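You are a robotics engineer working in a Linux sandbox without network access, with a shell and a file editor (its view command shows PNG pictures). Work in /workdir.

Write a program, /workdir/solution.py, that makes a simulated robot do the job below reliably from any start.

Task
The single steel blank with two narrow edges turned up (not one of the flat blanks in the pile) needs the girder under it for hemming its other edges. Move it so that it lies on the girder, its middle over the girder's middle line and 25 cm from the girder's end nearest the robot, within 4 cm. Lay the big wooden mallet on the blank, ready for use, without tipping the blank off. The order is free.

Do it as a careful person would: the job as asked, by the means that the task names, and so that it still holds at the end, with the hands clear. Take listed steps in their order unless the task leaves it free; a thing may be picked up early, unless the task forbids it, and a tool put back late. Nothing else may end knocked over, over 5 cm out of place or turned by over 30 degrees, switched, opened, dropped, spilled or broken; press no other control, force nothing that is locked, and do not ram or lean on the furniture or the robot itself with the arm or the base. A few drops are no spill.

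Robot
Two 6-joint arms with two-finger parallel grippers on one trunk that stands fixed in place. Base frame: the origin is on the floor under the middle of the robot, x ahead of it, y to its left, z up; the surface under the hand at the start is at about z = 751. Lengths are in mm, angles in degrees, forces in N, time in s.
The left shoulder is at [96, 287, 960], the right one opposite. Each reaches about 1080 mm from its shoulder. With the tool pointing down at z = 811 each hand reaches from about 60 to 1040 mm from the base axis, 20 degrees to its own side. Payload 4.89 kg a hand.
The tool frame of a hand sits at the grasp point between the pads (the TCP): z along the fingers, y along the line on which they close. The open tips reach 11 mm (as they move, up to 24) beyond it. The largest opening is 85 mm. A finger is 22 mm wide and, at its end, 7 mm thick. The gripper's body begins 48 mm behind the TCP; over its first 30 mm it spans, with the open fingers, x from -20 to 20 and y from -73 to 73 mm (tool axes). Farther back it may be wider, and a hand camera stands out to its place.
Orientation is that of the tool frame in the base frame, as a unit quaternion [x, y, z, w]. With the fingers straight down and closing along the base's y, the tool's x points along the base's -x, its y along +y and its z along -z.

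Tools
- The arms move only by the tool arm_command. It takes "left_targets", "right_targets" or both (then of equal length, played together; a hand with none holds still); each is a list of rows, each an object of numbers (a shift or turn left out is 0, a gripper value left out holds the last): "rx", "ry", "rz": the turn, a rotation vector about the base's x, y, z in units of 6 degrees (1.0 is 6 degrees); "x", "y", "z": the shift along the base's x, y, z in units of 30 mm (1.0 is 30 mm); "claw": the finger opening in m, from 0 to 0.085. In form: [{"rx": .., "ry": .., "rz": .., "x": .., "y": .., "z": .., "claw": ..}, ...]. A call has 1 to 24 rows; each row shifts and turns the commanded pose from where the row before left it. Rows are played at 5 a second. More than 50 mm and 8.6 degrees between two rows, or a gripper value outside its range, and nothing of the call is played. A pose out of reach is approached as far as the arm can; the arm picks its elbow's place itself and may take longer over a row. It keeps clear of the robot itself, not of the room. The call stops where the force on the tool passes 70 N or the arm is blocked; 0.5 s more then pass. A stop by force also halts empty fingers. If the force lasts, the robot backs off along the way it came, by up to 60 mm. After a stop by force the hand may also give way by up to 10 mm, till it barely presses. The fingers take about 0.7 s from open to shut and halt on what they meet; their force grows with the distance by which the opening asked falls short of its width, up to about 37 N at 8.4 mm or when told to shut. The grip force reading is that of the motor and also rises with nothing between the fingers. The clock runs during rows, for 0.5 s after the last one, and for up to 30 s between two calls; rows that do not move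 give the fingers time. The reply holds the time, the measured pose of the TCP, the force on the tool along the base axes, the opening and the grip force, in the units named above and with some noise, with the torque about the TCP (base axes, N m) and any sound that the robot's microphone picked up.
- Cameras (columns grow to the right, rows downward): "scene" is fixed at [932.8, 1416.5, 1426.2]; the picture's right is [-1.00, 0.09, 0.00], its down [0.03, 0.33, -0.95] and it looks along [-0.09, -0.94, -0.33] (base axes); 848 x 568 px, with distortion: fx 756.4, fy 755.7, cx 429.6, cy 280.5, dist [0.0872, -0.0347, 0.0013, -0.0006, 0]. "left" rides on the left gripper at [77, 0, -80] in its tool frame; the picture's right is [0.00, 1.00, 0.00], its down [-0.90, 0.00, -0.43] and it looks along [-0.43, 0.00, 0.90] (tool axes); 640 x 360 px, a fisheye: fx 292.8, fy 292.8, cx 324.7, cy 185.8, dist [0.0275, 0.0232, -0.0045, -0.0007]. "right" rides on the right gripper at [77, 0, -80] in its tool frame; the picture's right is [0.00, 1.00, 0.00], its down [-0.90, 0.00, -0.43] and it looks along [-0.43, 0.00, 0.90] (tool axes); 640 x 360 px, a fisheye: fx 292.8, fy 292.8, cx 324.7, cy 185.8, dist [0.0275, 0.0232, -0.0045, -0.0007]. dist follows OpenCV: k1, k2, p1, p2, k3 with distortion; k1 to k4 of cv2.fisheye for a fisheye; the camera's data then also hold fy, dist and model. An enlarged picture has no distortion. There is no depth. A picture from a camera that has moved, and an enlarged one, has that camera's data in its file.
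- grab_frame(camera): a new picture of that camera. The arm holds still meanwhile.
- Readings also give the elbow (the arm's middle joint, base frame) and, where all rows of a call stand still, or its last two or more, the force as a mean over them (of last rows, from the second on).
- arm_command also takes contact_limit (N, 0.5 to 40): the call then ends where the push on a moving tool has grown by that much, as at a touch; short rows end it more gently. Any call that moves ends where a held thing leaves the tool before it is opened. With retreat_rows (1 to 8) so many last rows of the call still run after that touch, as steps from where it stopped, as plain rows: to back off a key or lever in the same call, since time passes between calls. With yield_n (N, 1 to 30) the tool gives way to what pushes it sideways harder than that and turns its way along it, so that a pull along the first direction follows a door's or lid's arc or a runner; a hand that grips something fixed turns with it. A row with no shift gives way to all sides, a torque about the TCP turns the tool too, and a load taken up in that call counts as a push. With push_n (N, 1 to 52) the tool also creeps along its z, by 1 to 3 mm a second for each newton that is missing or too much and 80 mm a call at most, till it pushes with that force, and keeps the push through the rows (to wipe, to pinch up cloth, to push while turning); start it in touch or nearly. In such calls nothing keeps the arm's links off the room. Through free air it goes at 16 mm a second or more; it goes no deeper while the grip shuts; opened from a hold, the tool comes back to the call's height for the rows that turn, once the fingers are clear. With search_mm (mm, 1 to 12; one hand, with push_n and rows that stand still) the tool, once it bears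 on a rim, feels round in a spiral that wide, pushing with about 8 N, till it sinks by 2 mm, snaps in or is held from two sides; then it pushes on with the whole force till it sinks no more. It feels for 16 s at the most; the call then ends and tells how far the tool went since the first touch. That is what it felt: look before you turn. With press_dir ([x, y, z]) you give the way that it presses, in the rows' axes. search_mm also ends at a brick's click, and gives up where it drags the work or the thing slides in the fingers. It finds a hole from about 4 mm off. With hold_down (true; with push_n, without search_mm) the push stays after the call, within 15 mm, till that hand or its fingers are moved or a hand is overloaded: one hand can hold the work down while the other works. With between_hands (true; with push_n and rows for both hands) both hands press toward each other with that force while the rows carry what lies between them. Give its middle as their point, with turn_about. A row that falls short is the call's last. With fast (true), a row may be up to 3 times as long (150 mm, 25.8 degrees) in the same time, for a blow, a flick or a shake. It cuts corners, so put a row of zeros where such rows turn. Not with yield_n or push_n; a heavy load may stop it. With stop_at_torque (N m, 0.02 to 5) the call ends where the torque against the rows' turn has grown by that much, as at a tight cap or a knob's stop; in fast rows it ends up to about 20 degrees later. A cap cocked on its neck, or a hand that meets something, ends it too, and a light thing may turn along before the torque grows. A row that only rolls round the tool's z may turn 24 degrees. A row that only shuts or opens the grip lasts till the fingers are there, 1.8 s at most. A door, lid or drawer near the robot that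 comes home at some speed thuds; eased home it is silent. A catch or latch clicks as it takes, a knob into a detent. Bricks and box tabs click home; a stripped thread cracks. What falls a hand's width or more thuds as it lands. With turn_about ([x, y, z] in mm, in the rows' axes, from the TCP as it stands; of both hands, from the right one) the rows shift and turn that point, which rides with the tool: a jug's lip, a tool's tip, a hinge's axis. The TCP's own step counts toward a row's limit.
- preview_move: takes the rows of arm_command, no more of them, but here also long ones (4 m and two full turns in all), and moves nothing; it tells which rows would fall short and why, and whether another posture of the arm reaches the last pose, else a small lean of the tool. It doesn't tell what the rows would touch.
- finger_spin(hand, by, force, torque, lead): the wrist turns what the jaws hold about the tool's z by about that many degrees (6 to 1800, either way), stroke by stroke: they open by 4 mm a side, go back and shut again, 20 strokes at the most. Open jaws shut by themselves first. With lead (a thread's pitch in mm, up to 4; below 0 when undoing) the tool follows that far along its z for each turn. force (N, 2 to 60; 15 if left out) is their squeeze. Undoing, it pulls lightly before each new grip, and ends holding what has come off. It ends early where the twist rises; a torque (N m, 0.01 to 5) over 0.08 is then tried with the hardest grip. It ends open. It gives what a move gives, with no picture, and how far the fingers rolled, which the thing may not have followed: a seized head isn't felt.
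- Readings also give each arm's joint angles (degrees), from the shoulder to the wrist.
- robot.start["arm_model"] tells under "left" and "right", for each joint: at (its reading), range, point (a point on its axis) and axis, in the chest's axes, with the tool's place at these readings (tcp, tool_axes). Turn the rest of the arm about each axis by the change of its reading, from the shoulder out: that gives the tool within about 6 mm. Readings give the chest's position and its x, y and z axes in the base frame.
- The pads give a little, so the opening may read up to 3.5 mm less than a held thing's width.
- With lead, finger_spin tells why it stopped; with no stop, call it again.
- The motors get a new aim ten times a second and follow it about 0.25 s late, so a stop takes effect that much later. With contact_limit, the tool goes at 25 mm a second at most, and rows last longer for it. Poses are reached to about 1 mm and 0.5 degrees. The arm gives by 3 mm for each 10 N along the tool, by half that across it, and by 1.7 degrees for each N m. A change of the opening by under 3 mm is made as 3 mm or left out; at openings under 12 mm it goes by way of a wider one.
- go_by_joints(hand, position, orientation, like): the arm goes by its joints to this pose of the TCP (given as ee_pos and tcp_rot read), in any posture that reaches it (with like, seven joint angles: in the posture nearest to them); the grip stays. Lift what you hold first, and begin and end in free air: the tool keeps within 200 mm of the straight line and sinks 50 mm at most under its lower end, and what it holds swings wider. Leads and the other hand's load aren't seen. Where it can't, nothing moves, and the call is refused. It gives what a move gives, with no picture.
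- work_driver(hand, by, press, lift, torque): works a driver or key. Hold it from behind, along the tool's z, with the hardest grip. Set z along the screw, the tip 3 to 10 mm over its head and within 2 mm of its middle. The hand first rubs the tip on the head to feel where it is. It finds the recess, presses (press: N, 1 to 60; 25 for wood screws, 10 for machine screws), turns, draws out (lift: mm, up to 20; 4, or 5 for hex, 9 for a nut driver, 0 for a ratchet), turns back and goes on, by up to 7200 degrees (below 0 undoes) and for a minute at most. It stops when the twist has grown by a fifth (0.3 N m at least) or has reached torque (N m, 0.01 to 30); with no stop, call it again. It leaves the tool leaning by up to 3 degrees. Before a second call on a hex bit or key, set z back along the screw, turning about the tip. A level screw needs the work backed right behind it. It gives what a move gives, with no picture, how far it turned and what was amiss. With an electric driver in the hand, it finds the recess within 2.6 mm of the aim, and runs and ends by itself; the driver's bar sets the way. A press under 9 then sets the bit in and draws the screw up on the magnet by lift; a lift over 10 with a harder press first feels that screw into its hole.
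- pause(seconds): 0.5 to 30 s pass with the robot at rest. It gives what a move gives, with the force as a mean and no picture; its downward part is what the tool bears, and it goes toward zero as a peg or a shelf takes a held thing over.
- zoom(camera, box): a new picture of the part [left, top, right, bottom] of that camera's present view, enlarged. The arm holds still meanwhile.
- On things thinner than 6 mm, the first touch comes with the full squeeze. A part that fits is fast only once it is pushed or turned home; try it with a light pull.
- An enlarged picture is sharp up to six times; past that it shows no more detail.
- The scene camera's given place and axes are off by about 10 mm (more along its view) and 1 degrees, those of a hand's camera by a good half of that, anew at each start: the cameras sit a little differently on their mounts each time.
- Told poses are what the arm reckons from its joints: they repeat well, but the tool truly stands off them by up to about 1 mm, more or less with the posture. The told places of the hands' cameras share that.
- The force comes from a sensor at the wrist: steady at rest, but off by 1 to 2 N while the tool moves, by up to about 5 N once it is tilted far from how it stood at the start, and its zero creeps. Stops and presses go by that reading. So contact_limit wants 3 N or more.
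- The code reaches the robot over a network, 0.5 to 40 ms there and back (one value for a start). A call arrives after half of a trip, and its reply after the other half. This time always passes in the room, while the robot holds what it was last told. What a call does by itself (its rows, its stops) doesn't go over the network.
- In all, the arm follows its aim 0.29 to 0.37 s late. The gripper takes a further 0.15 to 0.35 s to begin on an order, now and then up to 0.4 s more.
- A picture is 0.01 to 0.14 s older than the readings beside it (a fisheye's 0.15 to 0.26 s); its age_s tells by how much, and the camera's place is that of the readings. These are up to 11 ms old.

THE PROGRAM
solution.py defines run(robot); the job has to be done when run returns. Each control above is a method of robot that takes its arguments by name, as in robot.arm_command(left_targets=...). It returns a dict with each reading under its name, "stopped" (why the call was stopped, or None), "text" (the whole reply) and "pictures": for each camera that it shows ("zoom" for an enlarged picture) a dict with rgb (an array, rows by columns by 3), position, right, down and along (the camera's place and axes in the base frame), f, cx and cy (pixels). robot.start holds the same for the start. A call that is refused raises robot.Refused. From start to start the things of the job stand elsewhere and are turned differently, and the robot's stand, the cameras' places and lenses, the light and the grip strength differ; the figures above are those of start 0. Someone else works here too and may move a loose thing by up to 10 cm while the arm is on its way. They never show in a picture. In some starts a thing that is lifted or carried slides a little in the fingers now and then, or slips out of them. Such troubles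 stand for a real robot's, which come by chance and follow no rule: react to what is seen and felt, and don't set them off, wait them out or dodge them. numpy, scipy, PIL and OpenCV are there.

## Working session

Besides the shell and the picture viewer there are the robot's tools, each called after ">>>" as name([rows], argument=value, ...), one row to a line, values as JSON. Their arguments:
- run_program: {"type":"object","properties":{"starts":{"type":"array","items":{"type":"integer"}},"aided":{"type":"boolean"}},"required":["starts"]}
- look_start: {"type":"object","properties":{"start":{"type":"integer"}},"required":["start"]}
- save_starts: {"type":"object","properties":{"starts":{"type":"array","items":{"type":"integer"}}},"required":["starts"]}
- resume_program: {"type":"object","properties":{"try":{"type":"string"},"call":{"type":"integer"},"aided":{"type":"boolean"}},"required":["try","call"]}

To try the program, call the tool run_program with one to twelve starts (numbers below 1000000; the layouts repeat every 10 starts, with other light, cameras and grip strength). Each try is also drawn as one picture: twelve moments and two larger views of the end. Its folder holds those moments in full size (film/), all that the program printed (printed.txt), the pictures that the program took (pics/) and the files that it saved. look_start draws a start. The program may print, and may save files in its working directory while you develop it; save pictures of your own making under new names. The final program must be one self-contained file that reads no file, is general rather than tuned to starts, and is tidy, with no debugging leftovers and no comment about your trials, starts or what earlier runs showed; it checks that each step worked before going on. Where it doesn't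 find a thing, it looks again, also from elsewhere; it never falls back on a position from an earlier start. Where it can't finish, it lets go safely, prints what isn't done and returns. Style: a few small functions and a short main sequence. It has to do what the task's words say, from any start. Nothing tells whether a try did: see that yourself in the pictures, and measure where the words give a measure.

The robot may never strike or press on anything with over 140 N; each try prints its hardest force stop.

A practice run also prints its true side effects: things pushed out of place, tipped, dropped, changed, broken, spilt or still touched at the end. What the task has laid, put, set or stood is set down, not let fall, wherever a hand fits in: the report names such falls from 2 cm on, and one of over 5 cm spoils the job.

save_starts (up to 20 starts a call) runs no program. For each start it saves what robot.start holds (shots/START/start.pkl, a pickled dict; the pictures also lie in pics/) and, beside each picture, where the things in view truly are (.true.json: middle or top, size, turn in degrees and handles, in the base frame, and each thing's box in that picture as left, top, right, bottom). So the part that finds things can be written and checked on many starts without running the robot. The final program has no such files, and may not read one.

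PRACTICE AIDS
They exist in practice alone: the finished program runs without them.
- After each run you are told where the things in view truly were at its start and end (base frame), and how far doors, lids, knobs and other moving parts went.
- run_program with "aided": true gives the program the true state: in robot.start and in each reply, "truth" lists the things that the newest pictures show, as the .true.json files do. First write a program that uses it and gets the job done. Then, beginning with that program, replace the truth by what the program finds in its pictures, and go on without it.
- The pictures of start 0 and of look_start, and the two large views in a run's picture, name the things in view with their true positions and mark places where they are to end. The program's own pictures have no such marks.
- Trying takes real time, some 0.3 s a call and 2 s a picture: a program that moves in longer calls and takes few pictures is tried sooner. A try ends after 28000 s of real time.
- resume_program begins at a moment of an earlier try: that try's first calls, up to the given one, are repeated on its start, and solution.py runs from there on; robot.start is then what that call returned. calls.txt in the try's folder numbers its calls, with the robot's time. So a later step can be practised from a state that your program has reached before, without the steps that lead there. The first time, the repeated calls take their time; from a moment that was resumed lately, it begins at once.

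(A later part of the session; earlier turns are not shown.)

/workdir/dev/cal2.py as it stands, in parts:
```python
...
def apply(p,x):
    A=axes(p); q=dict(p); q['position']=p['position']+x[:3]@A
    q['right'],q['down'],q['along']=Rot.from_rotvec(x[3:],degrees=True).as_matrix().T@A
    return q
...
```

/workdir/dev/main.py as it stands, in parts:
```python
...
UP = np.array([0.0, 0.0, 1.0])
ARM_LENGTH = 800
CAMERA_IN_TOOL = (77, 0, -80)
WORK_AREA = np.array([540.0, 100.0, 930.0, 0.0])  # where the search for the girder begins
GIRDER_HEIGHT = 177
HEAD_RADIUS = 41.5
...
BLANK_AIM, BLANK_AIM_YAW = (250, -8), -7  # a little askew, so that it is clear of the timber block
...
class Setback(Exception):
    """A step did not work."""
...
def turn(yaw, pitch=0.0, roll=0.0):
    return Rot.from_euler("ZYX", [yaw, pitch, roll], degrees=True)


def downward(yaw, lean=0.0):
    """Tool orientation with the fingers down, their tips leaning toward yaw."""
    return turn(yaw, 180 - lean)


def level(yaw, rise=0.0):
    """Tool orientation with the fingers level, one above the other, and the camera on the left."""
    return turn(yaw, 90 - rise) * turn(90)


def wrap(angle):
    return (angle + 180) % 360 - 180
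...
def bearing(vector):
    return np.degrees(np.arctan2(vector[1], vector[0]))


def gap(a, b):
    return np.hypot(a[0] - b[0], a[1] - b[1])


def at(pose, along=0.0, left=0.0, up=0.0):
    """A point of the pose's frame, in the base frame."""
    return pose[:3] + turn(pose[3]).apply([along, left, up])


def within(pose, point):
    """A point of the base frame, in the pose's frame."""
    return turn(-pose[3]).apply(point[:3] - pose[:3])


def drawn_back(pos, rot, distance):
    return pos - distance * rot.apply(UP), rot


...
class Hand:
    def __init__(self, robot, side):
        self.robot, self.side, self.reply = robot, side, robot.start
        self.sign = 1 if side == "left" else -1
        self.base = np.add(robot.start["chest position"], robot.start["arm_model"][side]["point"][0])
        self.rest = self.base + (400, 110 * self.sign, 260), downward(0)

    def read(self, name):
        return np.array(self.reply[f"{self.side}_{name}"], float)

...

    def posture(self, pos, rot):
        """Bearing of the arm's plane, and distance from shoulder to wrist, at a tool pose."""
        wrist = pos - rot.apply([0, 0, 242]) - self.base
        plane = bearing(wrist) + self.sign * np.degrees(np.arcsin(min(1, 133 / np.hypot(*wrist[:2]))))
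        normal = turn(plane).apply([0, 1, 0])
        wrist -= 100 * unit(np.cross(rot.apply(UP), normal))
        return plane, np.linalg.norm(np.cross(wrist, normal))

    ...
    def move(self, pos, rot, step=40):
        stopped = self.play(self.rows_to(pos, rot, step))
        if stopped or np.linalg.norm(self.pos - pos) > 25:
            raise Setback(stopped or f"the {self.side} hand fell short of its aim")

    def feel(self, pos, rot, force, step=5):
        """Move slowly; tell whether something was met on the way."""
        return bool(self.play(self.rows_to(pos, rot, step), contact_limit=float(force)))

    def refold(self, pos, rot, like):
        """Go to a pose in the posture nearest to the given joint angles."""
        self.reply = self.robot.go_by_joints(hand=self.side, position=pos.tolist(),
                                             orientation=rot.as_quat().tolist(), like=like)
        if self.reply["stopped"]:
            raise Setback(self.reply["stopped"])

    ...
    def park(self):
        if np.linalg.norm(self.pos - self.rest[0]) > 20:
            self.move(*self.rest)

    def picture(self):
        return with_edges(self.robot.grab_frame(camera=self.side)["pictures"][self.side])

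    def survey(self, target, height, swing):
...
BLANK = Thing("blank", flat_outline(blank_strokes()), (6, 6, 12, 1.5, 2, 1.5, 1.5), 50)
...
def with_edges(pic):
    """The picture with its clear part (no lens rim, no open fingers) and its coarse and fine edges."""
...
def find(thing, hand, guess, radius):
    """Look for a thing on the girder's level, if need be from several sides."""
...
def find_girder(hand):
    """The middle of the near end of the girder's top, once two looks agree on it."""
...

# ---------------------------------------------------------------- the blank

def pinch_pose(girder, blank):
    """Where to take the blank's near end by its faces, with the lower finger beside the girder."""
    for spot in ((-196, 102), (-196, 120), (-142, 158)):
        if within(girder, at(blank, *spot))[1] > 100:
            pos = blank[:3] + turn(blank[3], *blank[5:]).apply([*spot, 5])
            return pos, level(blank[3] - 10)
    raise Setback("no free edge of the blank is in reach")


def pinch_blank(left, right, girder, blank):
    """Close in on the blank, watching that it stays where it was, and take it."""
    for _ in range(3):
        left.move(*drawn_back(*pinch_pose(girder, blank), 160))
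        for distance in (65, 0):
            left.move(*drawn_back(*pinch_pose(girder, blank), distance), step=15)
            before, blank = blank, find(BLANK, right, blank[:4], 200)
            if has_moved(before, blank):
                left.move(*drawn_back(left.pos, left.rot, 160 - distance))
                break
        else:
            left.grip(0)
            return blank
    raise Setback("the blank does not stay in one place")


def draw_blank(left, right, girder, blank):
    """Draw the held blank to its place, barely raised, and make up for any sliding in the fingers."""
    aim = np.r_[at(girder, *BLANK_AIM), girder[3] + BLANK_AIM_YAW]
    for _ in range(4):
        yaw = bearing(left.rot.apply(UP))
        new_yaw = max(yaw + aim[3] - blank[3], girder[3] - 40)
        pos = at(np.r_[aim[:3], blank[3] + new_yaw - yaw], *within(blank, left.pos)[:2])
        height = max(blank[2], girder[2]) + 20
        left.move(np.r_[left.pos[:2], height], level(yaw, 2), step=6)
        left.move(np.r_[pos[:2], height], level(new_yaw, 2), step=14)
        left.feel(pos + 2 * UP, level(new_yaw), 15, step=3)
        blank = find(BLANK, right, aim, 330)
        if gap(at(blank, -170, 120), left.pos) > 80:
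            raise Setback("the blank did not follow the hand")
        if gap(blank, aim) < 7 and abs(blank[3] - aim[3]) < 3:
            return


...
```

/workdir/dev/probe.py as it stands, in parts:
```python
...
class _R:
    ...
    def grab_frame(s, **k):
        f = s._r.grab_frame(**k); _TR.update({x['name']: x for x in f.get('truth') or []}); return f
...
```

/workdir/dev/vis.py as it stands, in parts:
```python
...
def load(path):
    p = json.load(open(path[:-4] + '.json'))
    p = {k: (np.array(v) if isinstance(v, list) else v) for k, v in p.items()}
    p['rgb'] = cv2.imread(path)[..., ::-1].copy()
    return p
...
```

View /workdir/runs/007_start13/film.png

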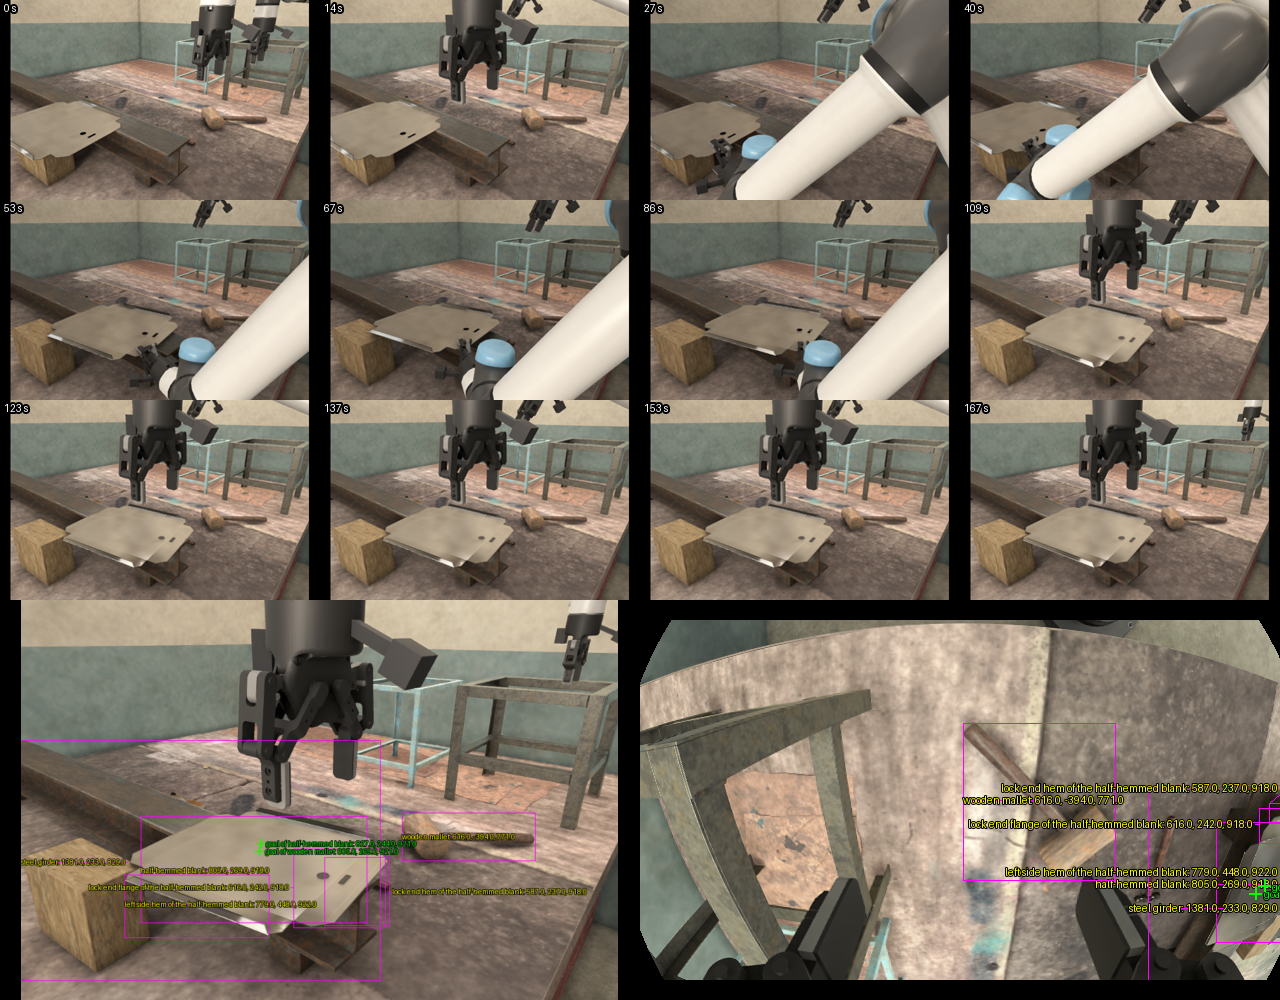

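```bash
cd /workdir && cat runs/007_start22/log.txt | cut -c1-200 | grep -v '^  r .*w 85' | head -90; grep SEE runs/007_start9/log.txt
```

```text
  l 2.5 [ 460.2  529.8 1219.9] F [-0.1  0.   0.5] T [ 0.1 -0.4  0. ] w 85.3 0.0 q [-34 -12   0  89  77  90 -34]  
SEE 0 t7.5 girder2  0.60 [587.5 176.5 921.5   5.8  -4.2] err [ 2.1 -7.8 -5.5 -0.2] tilt 0.0
SEE 1 t12.1 girder2  0.58 [587.9 178.9 922.8   6.1   0.7] err [ 2.5 -5.5 -4.2  0.1] tilt 0.0
SEE 2 t16.8 blank2  0.63 [1043.8  393.8  926.8    9.2    0.    -0.1    0.7] err [ 1.8 -3.2 -5.2  0.2] tilt 1.0
  l 24.0 [673.8 464.3 933.2] F [ 1.1  6.4 -2.3] T [-1.3 -3.  -8.6] w 85.3 0.1 q [-28  19   0 128  56 -61  90]  
  l 26.5 [769.1 464.5 932.6] F [ 1.4  6.6 -2.2] T [-1.5 -3.3 -8.9] w 85.3 0.2 q [-22  28   0 112  50 -67  90]  
SEE 3 t30.3 blank2  0.66 [1043.2  391.9  927.8    9.5   -0.1    0.     0.6] err [ 1.2 -5.1 -4.2  0.5] tilt 1.0
  l 33.6 [833.1 460.1 933.6] F [ 1.4  6.6 -2.2] T [-1.4 -3.1 -8.9] w 85.3 0.0 q [-19  34   0 101  45 -71  90]  
SEE 4 t37.1 blank2  0.63 [1044.5  393.6  926.     9.3   -0.5   -0.3    1. ] err [ 2.5 -3.4 -6.   0.3] tilt 1.0
  l 41.2 [833.  460.2 933.4] F [ 1.2  6.4 -2.5] T [ 2.8 -1.4 -8.7] w 1.3 79.5 q [-19  34   0 101  45 -71  90]  
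  l 42.8 [833.1 459.7 945.7] F [  1.6   6.8 -11.2] T [ 4.1 14.8 -9.3] w 1.7 79.6 q [-19  33   0 100  42 -71  89]  
  l 48.7 [640.7 301.5 946.2] F [  2.2   6.5 -11.4] T [ 7.5 13.  -9.1] w 1.7 79.6 q [-10  17   0 134  66 -70  93]  
  l 51.4 [641.1 300.8 927.7] F [0.8 4.1 0.1] T [ 1.9 10.1 -8.8] w 1.3 80.7 q [-10  18   0 133  62 -69  91] {'contact_limit': 15.0} 
SEE 5 t55.3 blank2  0.63 [836.1 196.8 926.2  -0.7  -0.3   0.2  -0.6] err [ 0.1 -5.2 -2.8  0.3] tilt 1.0
  l 60.9 [640.3 300.7 926.2] F [ 1.8  5.9 -2.5] T [-2.  -3.4 -8.1] w 84.8 0.0 q [-10  18   0 132  60 -70  90]  
  l 63.1 [557.4 316.3 924.6] F [ 2.4  6.9 -2.6] T [-1.9 -3.6 -9.7] w 84.8 0.1 q [-17   9   0 146  65 -62  90]  
  l 65.4 [ 557.   315.8 1144.8] F [ 1.6  6.9 -2.4] T [-2.  -3.4 -9.7] w 84.8 0.0 q [-17 -20   0 127  17 -62  90]  
SEE 6 t73.0 blank2  0.67 [837.9 198.8 923.9  -0.6   0.1   0.3  -0.3] err [ 1.9 -3.2 -4.1  0.4] tilt 0.0
SEE 7 t79.8 mallet2  0.68 [ 809.  -333.   791.2 -156.    -7.3   -0.5] err [-4.3 -3.6 -2.1  0. ] tilt 5.0
SEE 8 t89.6 mallet1  0.65 [ 812.7 -326.4  791.1 -155.9   -7.8    0.2] err [-0.6  3.  -2.2  0.1] tilt 5.0
SEE 9 t91.9 mallet1  0.58 [ 811.7 -327.1  791.  -156.    -8.4    1.4] err [-1.6  2.3 -2.4 -0. ] tilt 5.0
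  r 100.3 [ 879.5 -296.4  791.8] F [-0.7 -0.5  1.6] T [ 0.7 -0.9  0.2] w 42.4 0.4 q [ -1  58   0  56 113  90 155]  
  r 102.1 [ 880.4 -296.1  781.5] F [-0.6 -1.   1.8] T [ 1.5 -0.8  0.2] w 42.0 0.1 q [ -1  58   0  56 114  90 156] {'contact_limit': 6.0} 
  r 104.6 [ 858.  -307.1  782. ] F [0.7 0.3 0.4] T [0.1 0.3 0.1] w 42.4 0.1 q [ -2  55   0  62 117  90 155]  
  r 106.7 [ 857.9 -307.   782.1] F [ 0.  -1.   1.3] T [2.2 2.4 0.5] w 25.2 86.3 q [ -2  55   0  62 117  90 155]  
  r 108.9 [ 858.2 -306.5  836.9] F [-0.3 -0.5 -6.1] T [ 1.3 -1.9  0.1] w 25.2 86.9 q [ -2  51   0  61 112  90 155]  
  r 111.6 [ 684.7 -354.2  836.8] F [-0.1 -0.6 -6. ] T [ 1.5 -1.6  0. ] w 25.2 86.6 q [ -6  30   0 100 130  90 149]  
  r 121.4 [ 684.8 -353.5  836.7] F [-1.4 -2.  -5.9] T [ 1.2 -2.1  0.1] w 25.2 86.3 q [  -6   30    0  100  130   90 -102]  
  r 124.3 [ 501.6 -233.6  837.9] F [ 0.  -0.9 -6.5] T [-0.2 -0.2  0.1] w 25.2 86.8 q [  7  14   0 125 138  90 -90]  
  r 128.0 [467.6  85.  836.7] F [-0.4 -1.1 -5.7] T [-0.2 -0.8  0. ] w 25.2 86.4 q [ 39  32   0  96 128  90 -57]  
  r 133.1 [468.4  84.8 782.3] F [-0.9 -1.2 -4.6] T [ 0.4 -1.7  0.2] w 25.2 86.1 q [ 39  37   0  98 135  90 -57] {'contact_limit': 16.1} ('TXT', ["stopped in row 23 (right hand): the force on the tool 
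SEE 10 t143.6 blank2  0.67 [837.7 198.4 924.6  -0.7  -0.2   0.1  -0.2] err [ 1.7 -3.6 -3.4  0.3] tilt 0.0
  l 152.0 [ 493.3  205.4 1273. ] F [-0.3  0.   1. ] T [-0.1 -0.8 -0.1] w 84.8 0.0 q [ 12   5   0  64  62  94 -27]  
  l 154.3 [ 352.5   36.6 1273.2] F [-0.4 -0.5  1.3] T [ 0.7 -0.7 -0.3] w 84.8 0.1 q [37  5  0 64 60 90 -3]  
SEE 11 t154.3 mallet2  0.63 [461.  135.3 785.1  96.1  -7.3  -0.8] err [-1.6 -3.  -8.3  0.1] tilt 5.0
  l 162.7 [478.  -11.8 982.9] F [-0.8  0.5  1. ] T [-1.3 -1.3 -0.5] w 84.8 0.1 q [ 39  25   0  81  92 104 137]  
SEE 12 t162.7 mallet1  0.61 [467.9 144.9 786.   96.4  -7.1   0.5] err [ 5.3  6.5 -7.4  0.4] tilt 5.0
  l 165.0 [481.3  30.8 889.6] F [-0.9  0.   1.6] T [-0.9 -1.6 -0.4] w 84.8 0.1 q [ 35  26   0  94 107 105 134]  
SEE 13 t165.0 mallet1  0.57 [468.1 145.5 785.9  96.3  -7.7   1.2] err [ 5.6  7.2 -7.4  0.3] tilt 5.0
  l 172.0 [476.2  72.3 785.8] F [-1.1  0.3  1.2] T [-0.9 -1.8 -0.3] w 84.8 0.1 q [ 32  32   0 105 124 105 130] {'contact_limit': 8.0} 
  l 174.1 [476.2  72.3 785.7] F [-1.1 -0.3  1.4] T [-0.1 -1.8 -0.6] w 42.8 0.0 q [ 32  32   0 105 124 106 131]  
  l 175.7 [475.9  71.2 777.5] F [-1.2  0.3  1.3] T [-0.9 -2.  -0.5] w 42.8 0.0 q [ 33  33   0 105 125 106 131] {'contact_limit': 6.0} 
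  l 178.2 [474.3  95.2 777.3] F [-0.9 -0.9  0.7] T [-0.1 -2.2 -0.7] w 42.8 0.0 q [ 31  31   0 108 127 106 129]  
  l 181.2 [474.8  95.1 776.9] F [-1.1 -0.2 -0.1] T [-1.6 -1.8 -0.5] w 28.8 80.3 q [ 31  31   0 109 128 106 128]  
  l 184.3 [474.3  94.8 832.6] F [-0.8  0.9 -5.6] T [-3.  -1.4 -0.6] w 28.8 80.5 q [ 31  26   0 106 119 106 129]  
  l 187.0 [ 466.5   86.9 1015.2] F [-1.1  0.3 -5.2] T [-2.2 -2.  -0.6] w 28.8 80.3 q [ 32  13   0  93  93 105 130]  
  l 190.8 [ 697.5  190.5 1014.3] F [-0.4  1.4 -7. ] T [-2.3  0.4 -0.3] w 28.8 78.1 q [ 10  18   0  95 133  95  16]  
  l 193.7 [ 897.8  212.4 1015.3] F [-0.5  1.1 -6.9] T [-1.7  0.4 -0.4] w 27.3 75.0 q [  6  43   0  55 119  94  12]  
  l 200.8 [898.  212.1 951.1] F [-0.2  0.9 -1.2] T [-2.2  1.  -0.2] w 27.3 75.0 q [  6  46   0  62 128  94  12] {'contact_limit': 17.2} ('TXT', ["stopped in row 6 (left hand): the force on the tool ch
  l 203.7 [898.2 212.  951.4] F [-0.3  1.2 -0.7] T [-1.7 -0.8 -0.3] w 85.3 0.0 q [  6  46   0  61 127  94  12]  
  l 206.2 [ 844.7  207.1 1091.2] F [ 0.   1.5 -1. ] T [-2.2 -0.5 -0.6] w 85.3 0.1 q [  7  34   0  60 114  95  12]  
  l 209.9 [ 459.8  529.8 1220.2] F [-0.1 -0.3  0.4] T [ 0.5 -0.4  0.1] w 85.3 0.1 q [-34 -12   0  89  77  90 -34]  
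SEE 14 t216.4 blank2  0.55 [838.  198.9 924.7  -0.6   0.1   0.1  -0.3] err [ 2.  -3.1 -3.3  0.4] tilt 0.0
  l 225.5 [ 760.6  343.4 1293.2] F [0.5 0.2 0. ] T [-0.5  0.8  0. ] w 85.3 0.1 q [ -6  33   0  26  65  88 -20]  
  l 227.9 [ 702.8  131.8 1292.2] F [-0.1  0.9  0.3] T [-1.4  0.   0. ] w 85.3 0.0 q [13 32  0 28 67 90 -2]  
SEE 15 t227.9 mallet2  0.63 [947.1 213.1 965.6   6.5  -7.2   0.4] err [ 1.8 -4.4 -5.8  0.5] tilt 5.0
  l 234.0 [ 460.2  530.1 1220.2] F [ 0.3 -0.4  0.6] T [0.6 0.4 0. ] w 85.3 0.0 q [-34 -12   0  89  77  90 -34]  
Done.
SEE 0 t6.7 girder2  0.68 [505.4  -5.  938.6  -2.6   0.6] err [-2.1  2.1 10.6 -0.6] tilt 0.0
SEE 1 t11.3 girder2  0.63 [505.5  -4.5 939.5  -2.7   0.4] err [-2.   2.6 11.5 -0.7] tilt 0.0
SEE 2 t16.1 blank2  0.65 [983.  202.5 950.2  -0.1   0.5   0.2  -0.4] err [-5.  -7.5  8.2 -0.1] tilt 0.0
SEE 3 t29.6 blank2  0.69 [979.3 200.  950.9  -0.1  -0.6  -0.   -0.1] err [ -8.7 -10.    8.9  -0.1] tilt 0.0
SEE 4 t36.3 blank2  0.67 [979.5 200.3 949.8  -0.   -0.4   0.   -0.3] err [-8.5 -9.7  7.8 -0. ] tilt 0.0
SEE 5 t56.2 blank2  0.66 [759.9 -20.8 946.5  -9.5   0.2   1.6   0. ] err [-5.1 -4.8  9.5 -0.5] tilt 1.0
SEE 6 t73.3 blank2  0.66 [759.9 -21.2 935.9  -9.4   0.5   0.8  -0.1] err [-6.1 -5.2  7.9 -0.4] tilt 0.0
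SEE 7 t80.3 mallet2  0.64 [ 710.  -464.6  804.2   43.5   -6.7   -0.7] err [-4.6 -1.3 10.8 -0.5] tilt 5.0
SEE 8 t86.2 mallet1  0.63 [ 709.9 -469.5  803.6   43.5   -7.5    0.7] err [-4.7 -6.2 10.2 -0.5] tilt 5.0
SEE 9 t88.8 mallet1  0.58 [ 710.6 -469.   803.4   43.4   -7.5    1.3] err [-4.  -5.6 10.1 -0.6] tilt 5.0
SEE 10 t143.8 blank2  0.56 [760.3 -21.2 935.   -9.5   0.7   0.6  -0.2] err [-5.7 -5.2  7.  -0.5] tilt 0.0
SEE 11 t155.0 mallet2  0.61 [873.1 -22.5 968.3  -2.9  -7.3   0.3] err [-7.7 -1.3 -3.   0.1] tilt 5.0
```

```bash
cd /workdir && ls shots/13/pics shots/0/pics; python3 - <<'E'
import json,glob
for f in sorted(glob.glob('shots/13/pics/*scene*.true.json')):
    d=json.load(open(f))
    for t in (d if isinstance(d,list) else d.get('things',d)):
        print(t)
E
ls runs/007_start13/pics | head -50 | tr '\n' ' '; ls runs/002_start3/pics runs/003_start0/pics | grep -v json | tr '\n' ' '
```

```text
shots/0/pics:
000_left.json
000_left.png
000_left.true.json
000_right.json
000_right.png
000_right.true.json
000_scene.json
000_scene.png
000_scene.true.json

shots/13/pics:
000_left.json
000_left.png
000_left.true.json
000_right.json
000_right.png
000_right.true.json
000_scene.json
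000_scene.png
000_scene.true.json
{'name': 'half-hemmed blank', 'centre': [1062.0, 406.0, 916.0], 'size': [277.0, 338.0, 1.0], 'yaw': -88.0, 'tilt': 1, 'foot_top_z': [912.0, 919.0], 'box': [-6, 293, 298, 440]}
{'name': 'steel girder', 'centre': [1381.0, 233.0, 829.0], 'size': [133.0, 1600.0, 177.0], 'yaw': -91.0, 'tilt': 0, 'foot_top_z': [740.0, 917.0], 'box': [-9, 199, 510, 540]}
{'name': 'wooden mallet', 'centre': [616.0, -394.0, 771.0], 'size': [390.0, 157.0, 80.0], 'yaw': 44.0, 'tilt': 4, 'foot_top_z': [715.0, 826.0], 'box': [541, 302, 730, 370]}
000_left.json 000_left.png 000_right.json 000_right.png 000_scene.json 000_scene.png 003_right.json 003_right.png 006_right.json 006_right.png 008_right.json 008_right.png 010_right.json 010_right.png 013_right.json 013_right.png 015_right.json 015_right.png 022_right.json 022_right.png 024_right.json 024_right.png 028_right.json 028_right.png 030_right.json 030_right.png 038_right.json 038_right.png 041_right.json 041_right.png 047_right.json 047_right.png 049_right.json 049_right.png 056_right.json 056_right.png 058_right.json 058_right.png 065_right.json 065_right.png 067_right.json 067_right.png 075_right.json 075_right.png 077_right.json 077_right.png 081_right.json 081_right.png 083_right.json 083_right.png runs/002_start3/pics: 000_left.png 000_right.png 000_scene.png  runs/003_start0/pics: 000_left.png 000_right.png 000_scene.png 004_left.png 
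```

```bash
cd /workdir && python3 - <<'E'
from PIL import Image
import glob
fs=sorted(glob.glob('runs/007_start13/film/*'))
print(fs)
a=Image.open('runs/007_start13/pics/015_right.png').crop((160,40,520,260)).resize((1080,660),Image.LANCZOS)
im=Image.open(fs[9]); print(im.size)
w,h=im.size
b=im.crop((int(w*0.18),int(h*0.5),int(w*0.66),int(h*0.85))); b=b.resize((1080,int(1080*b.size[1]/b.size[0])),Image.LANCZOS)
o=Image.new('RGB',(1080,660+b.size[1])); o.paste(a,(0,0)); o.paste(b,(0,660)); o.save('/tmp/a.png')
E
```

```text
['runs/007_start13/film/00_0s.png', 'runs/007_start13/film/01_14s.png', 'runs/007_start13/film/02_27s.png', 'runs/007_start13/film/03_40s.png', 'runs/007_start13/film/04_53s.png', 'runs/007_start13/film/05_67s.png', 'runs/007_start13/film/06_86s.png', 'runs/007_start13/film/07_109s.png', 'runs/007_start13/film/08_123s.png', 'runs/007_start13/film/09_137s.png', 'runs/007_start13/film/10_153s.png', 'runs/007_start13/film/11_167s.png']
(640, 400)
```

View /tmp/a.png

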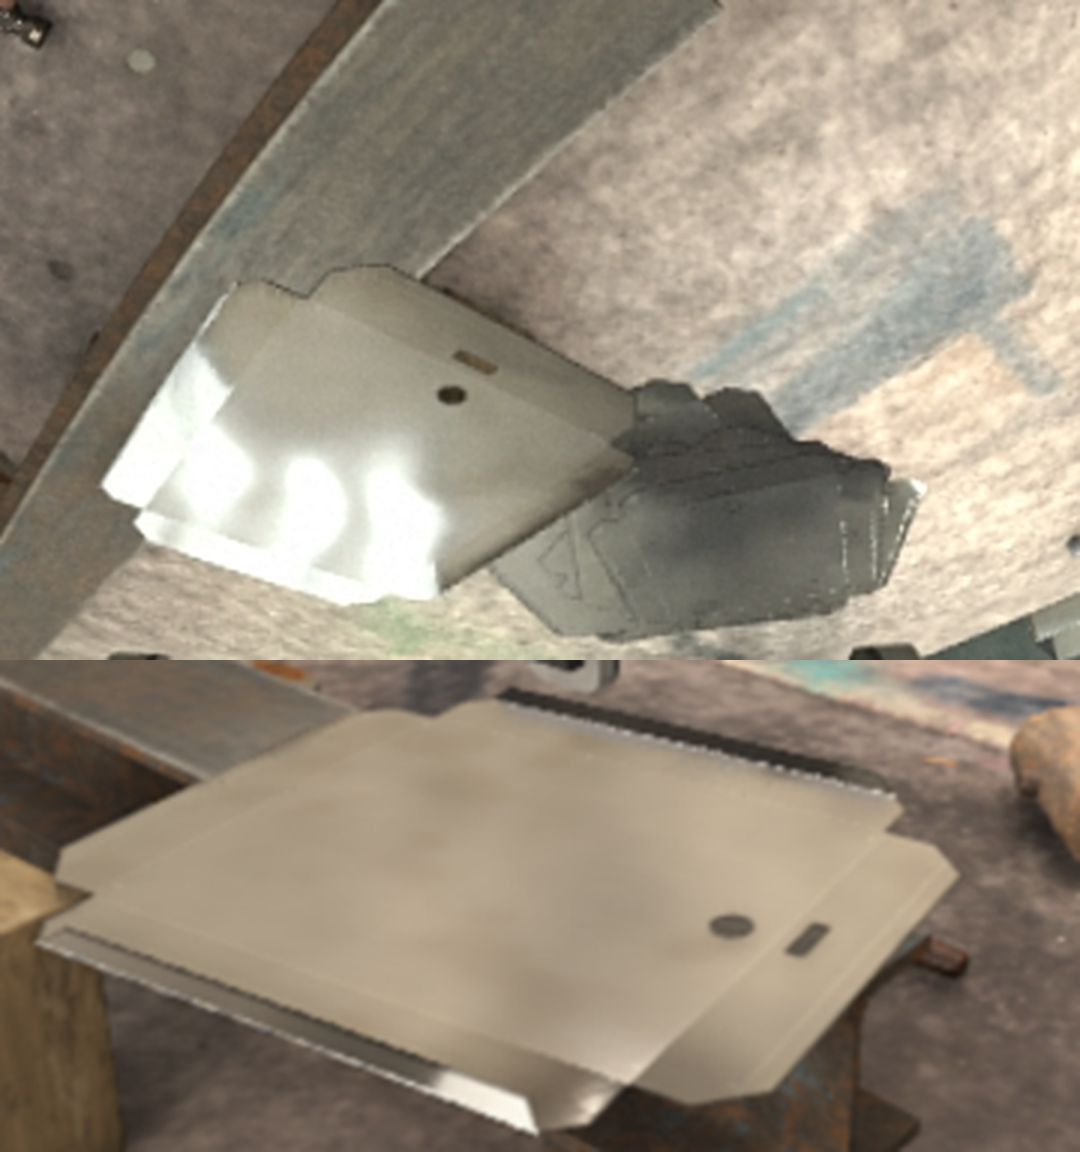

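```bash
cd /workdir && python3 - <<'E'
s=open('dev/main.py').read()
s=s.replace('''def level(yaw, rise=0.0):
    """Tool orientation with the fingers level, one above the other, and the camera on the left."""
    return turn(yaw, 90 - rise) * turn(90)


''','')
s=s.replace('''        self.rest = self.base + (400, 110 * self.sign, 260), downward(0)
''','''        self.rest = self.base + (400, 110 * self.sign, 260), downward(0)
        self.camera_error = np.zeros(3)
''')
s=s.replace('''    def posture(self, pos, rot):''','''    def level(self, yaw, rise=0.0):
        """Tool orientation with the fingers level, one above the other, and the camera on the outside."""
        return turn(yaw, 90 - rise) * turn(90 * self.sign)

    def posture(self, pos, rot):''')
s=s.replace('''        return with_edges(self.robot.grab_frame(camera=self.side)["pictures"][self.side])
''','''        pic = self.robot.grab_frame(camera=self.side)["pictures"][self.side]
        return with_edges(dict(pic, position=pic["position"] - self.camera_error))
''')
s=s.replace('level(blank[3] - 10)','left.level(blank[3] - 10)').replace('def pinch_pose(girder','def pinch_pose(left, girder').replace('*pinch_pose(girder','*pinch_pose(left, girder')
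s=s.replace(' level(yaw, 2)',' left.level(yaw, 2)').replace(' level(new_yaw',' left.level(new_yaw')
s=s.replace('''

# ---------------------------------------------------------------- the blank
''','''

def felt_height(hand, girder):
    """The height of the girder's top, by a touch with the open fingertips."""
    rot = downward(girder[3])
    for height in (200, 45):
        hand.move(at(girder, 50, 0, height), rot, step=30)
    touched, top = hand.feel(at(girder, 50, 0, -25), rot, 4, step=2.5), hand.pos[2] - OPEN_TIPS
    hand.move(at(girder, 50, 0, 200), rot)
    if not touched:
        raise Setback("the girder was not felt where it was seen")
    return top


# ---------------------------------------------------------------- the blank
''')
s=s.replace('CAMERA_IN_TOOL = (77, 0, -80)\n','CAMERA_IN_TOOL = (77, 0, -80)\nOPEN_TIPS = 11\n')
open('dev/main.py','w').write(s)
E
cat > dev/e3.py <<'E'


def run(robot):
    left, right = Hand(robot, "left"), Hand(robot, "right")
    left.park()
    girder = find_girder(right)
    right.park()
    right.camera_error = (girder[2] - felt_height(left, girder)) * UP
    girder[:3] -= right.camera_error
    left.park()
    blank = find(BLANK, right, np.r_[at(girder, 350, 70), girder[3]], 330)
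    b0 = blank
    left.refold(left.base + (630, 30, 170), left.level(-10), like=[-23, 10, 0, 110, 30, -60, 90])
    pos, rot = drawn_back(*pinch_pose(left, girder, blank), 160)
    left.move(pos + 200 * UP, rot)
    blank = pinch_blank(left, right, girder, blank)
    G = left.read("gripper_force"); F0 = left.read("ft_force")
    aim = np.r_[at(girder, *BLANK_AIM), girder[3] + BLANK_AIM_YAW]
    yaw = bearing(left.rot.apply(UP))
    new_yaw = yaw + aim[3] - blank[3]
    spot = within(blank, left.pos)
    pos = at(aim, *spot[:2])
    height = max(blank[2], girder[2]) + 25
    left.move(np.r_[left.pos[:2], height], left.level(yaw, 2), step=6)
    F1 = left.read("ft_force")
    left.move(np.r_[pos[:2], height], left.level(new_yaw, 2), step=14)
    b2 = find(BLANK, right, aim, 330)
    print("RES G", G, "dF", (F1 - F0)[2].round(1), "w", left.read("width"), "gz", girder[2].round(1), "camerr", right.camera_error[2].round(1), "moved", round(gap(b0, blank)), "start", within(girder, blank), "end", within(girder, b2), round(b2[3] - girder[3], 1), "slid", (within(b2, left.pos) - spot)[:2])
E
cat dev/main.py dev/e3.py dev/probe.py > solution.py
```

```text
(no output)
```

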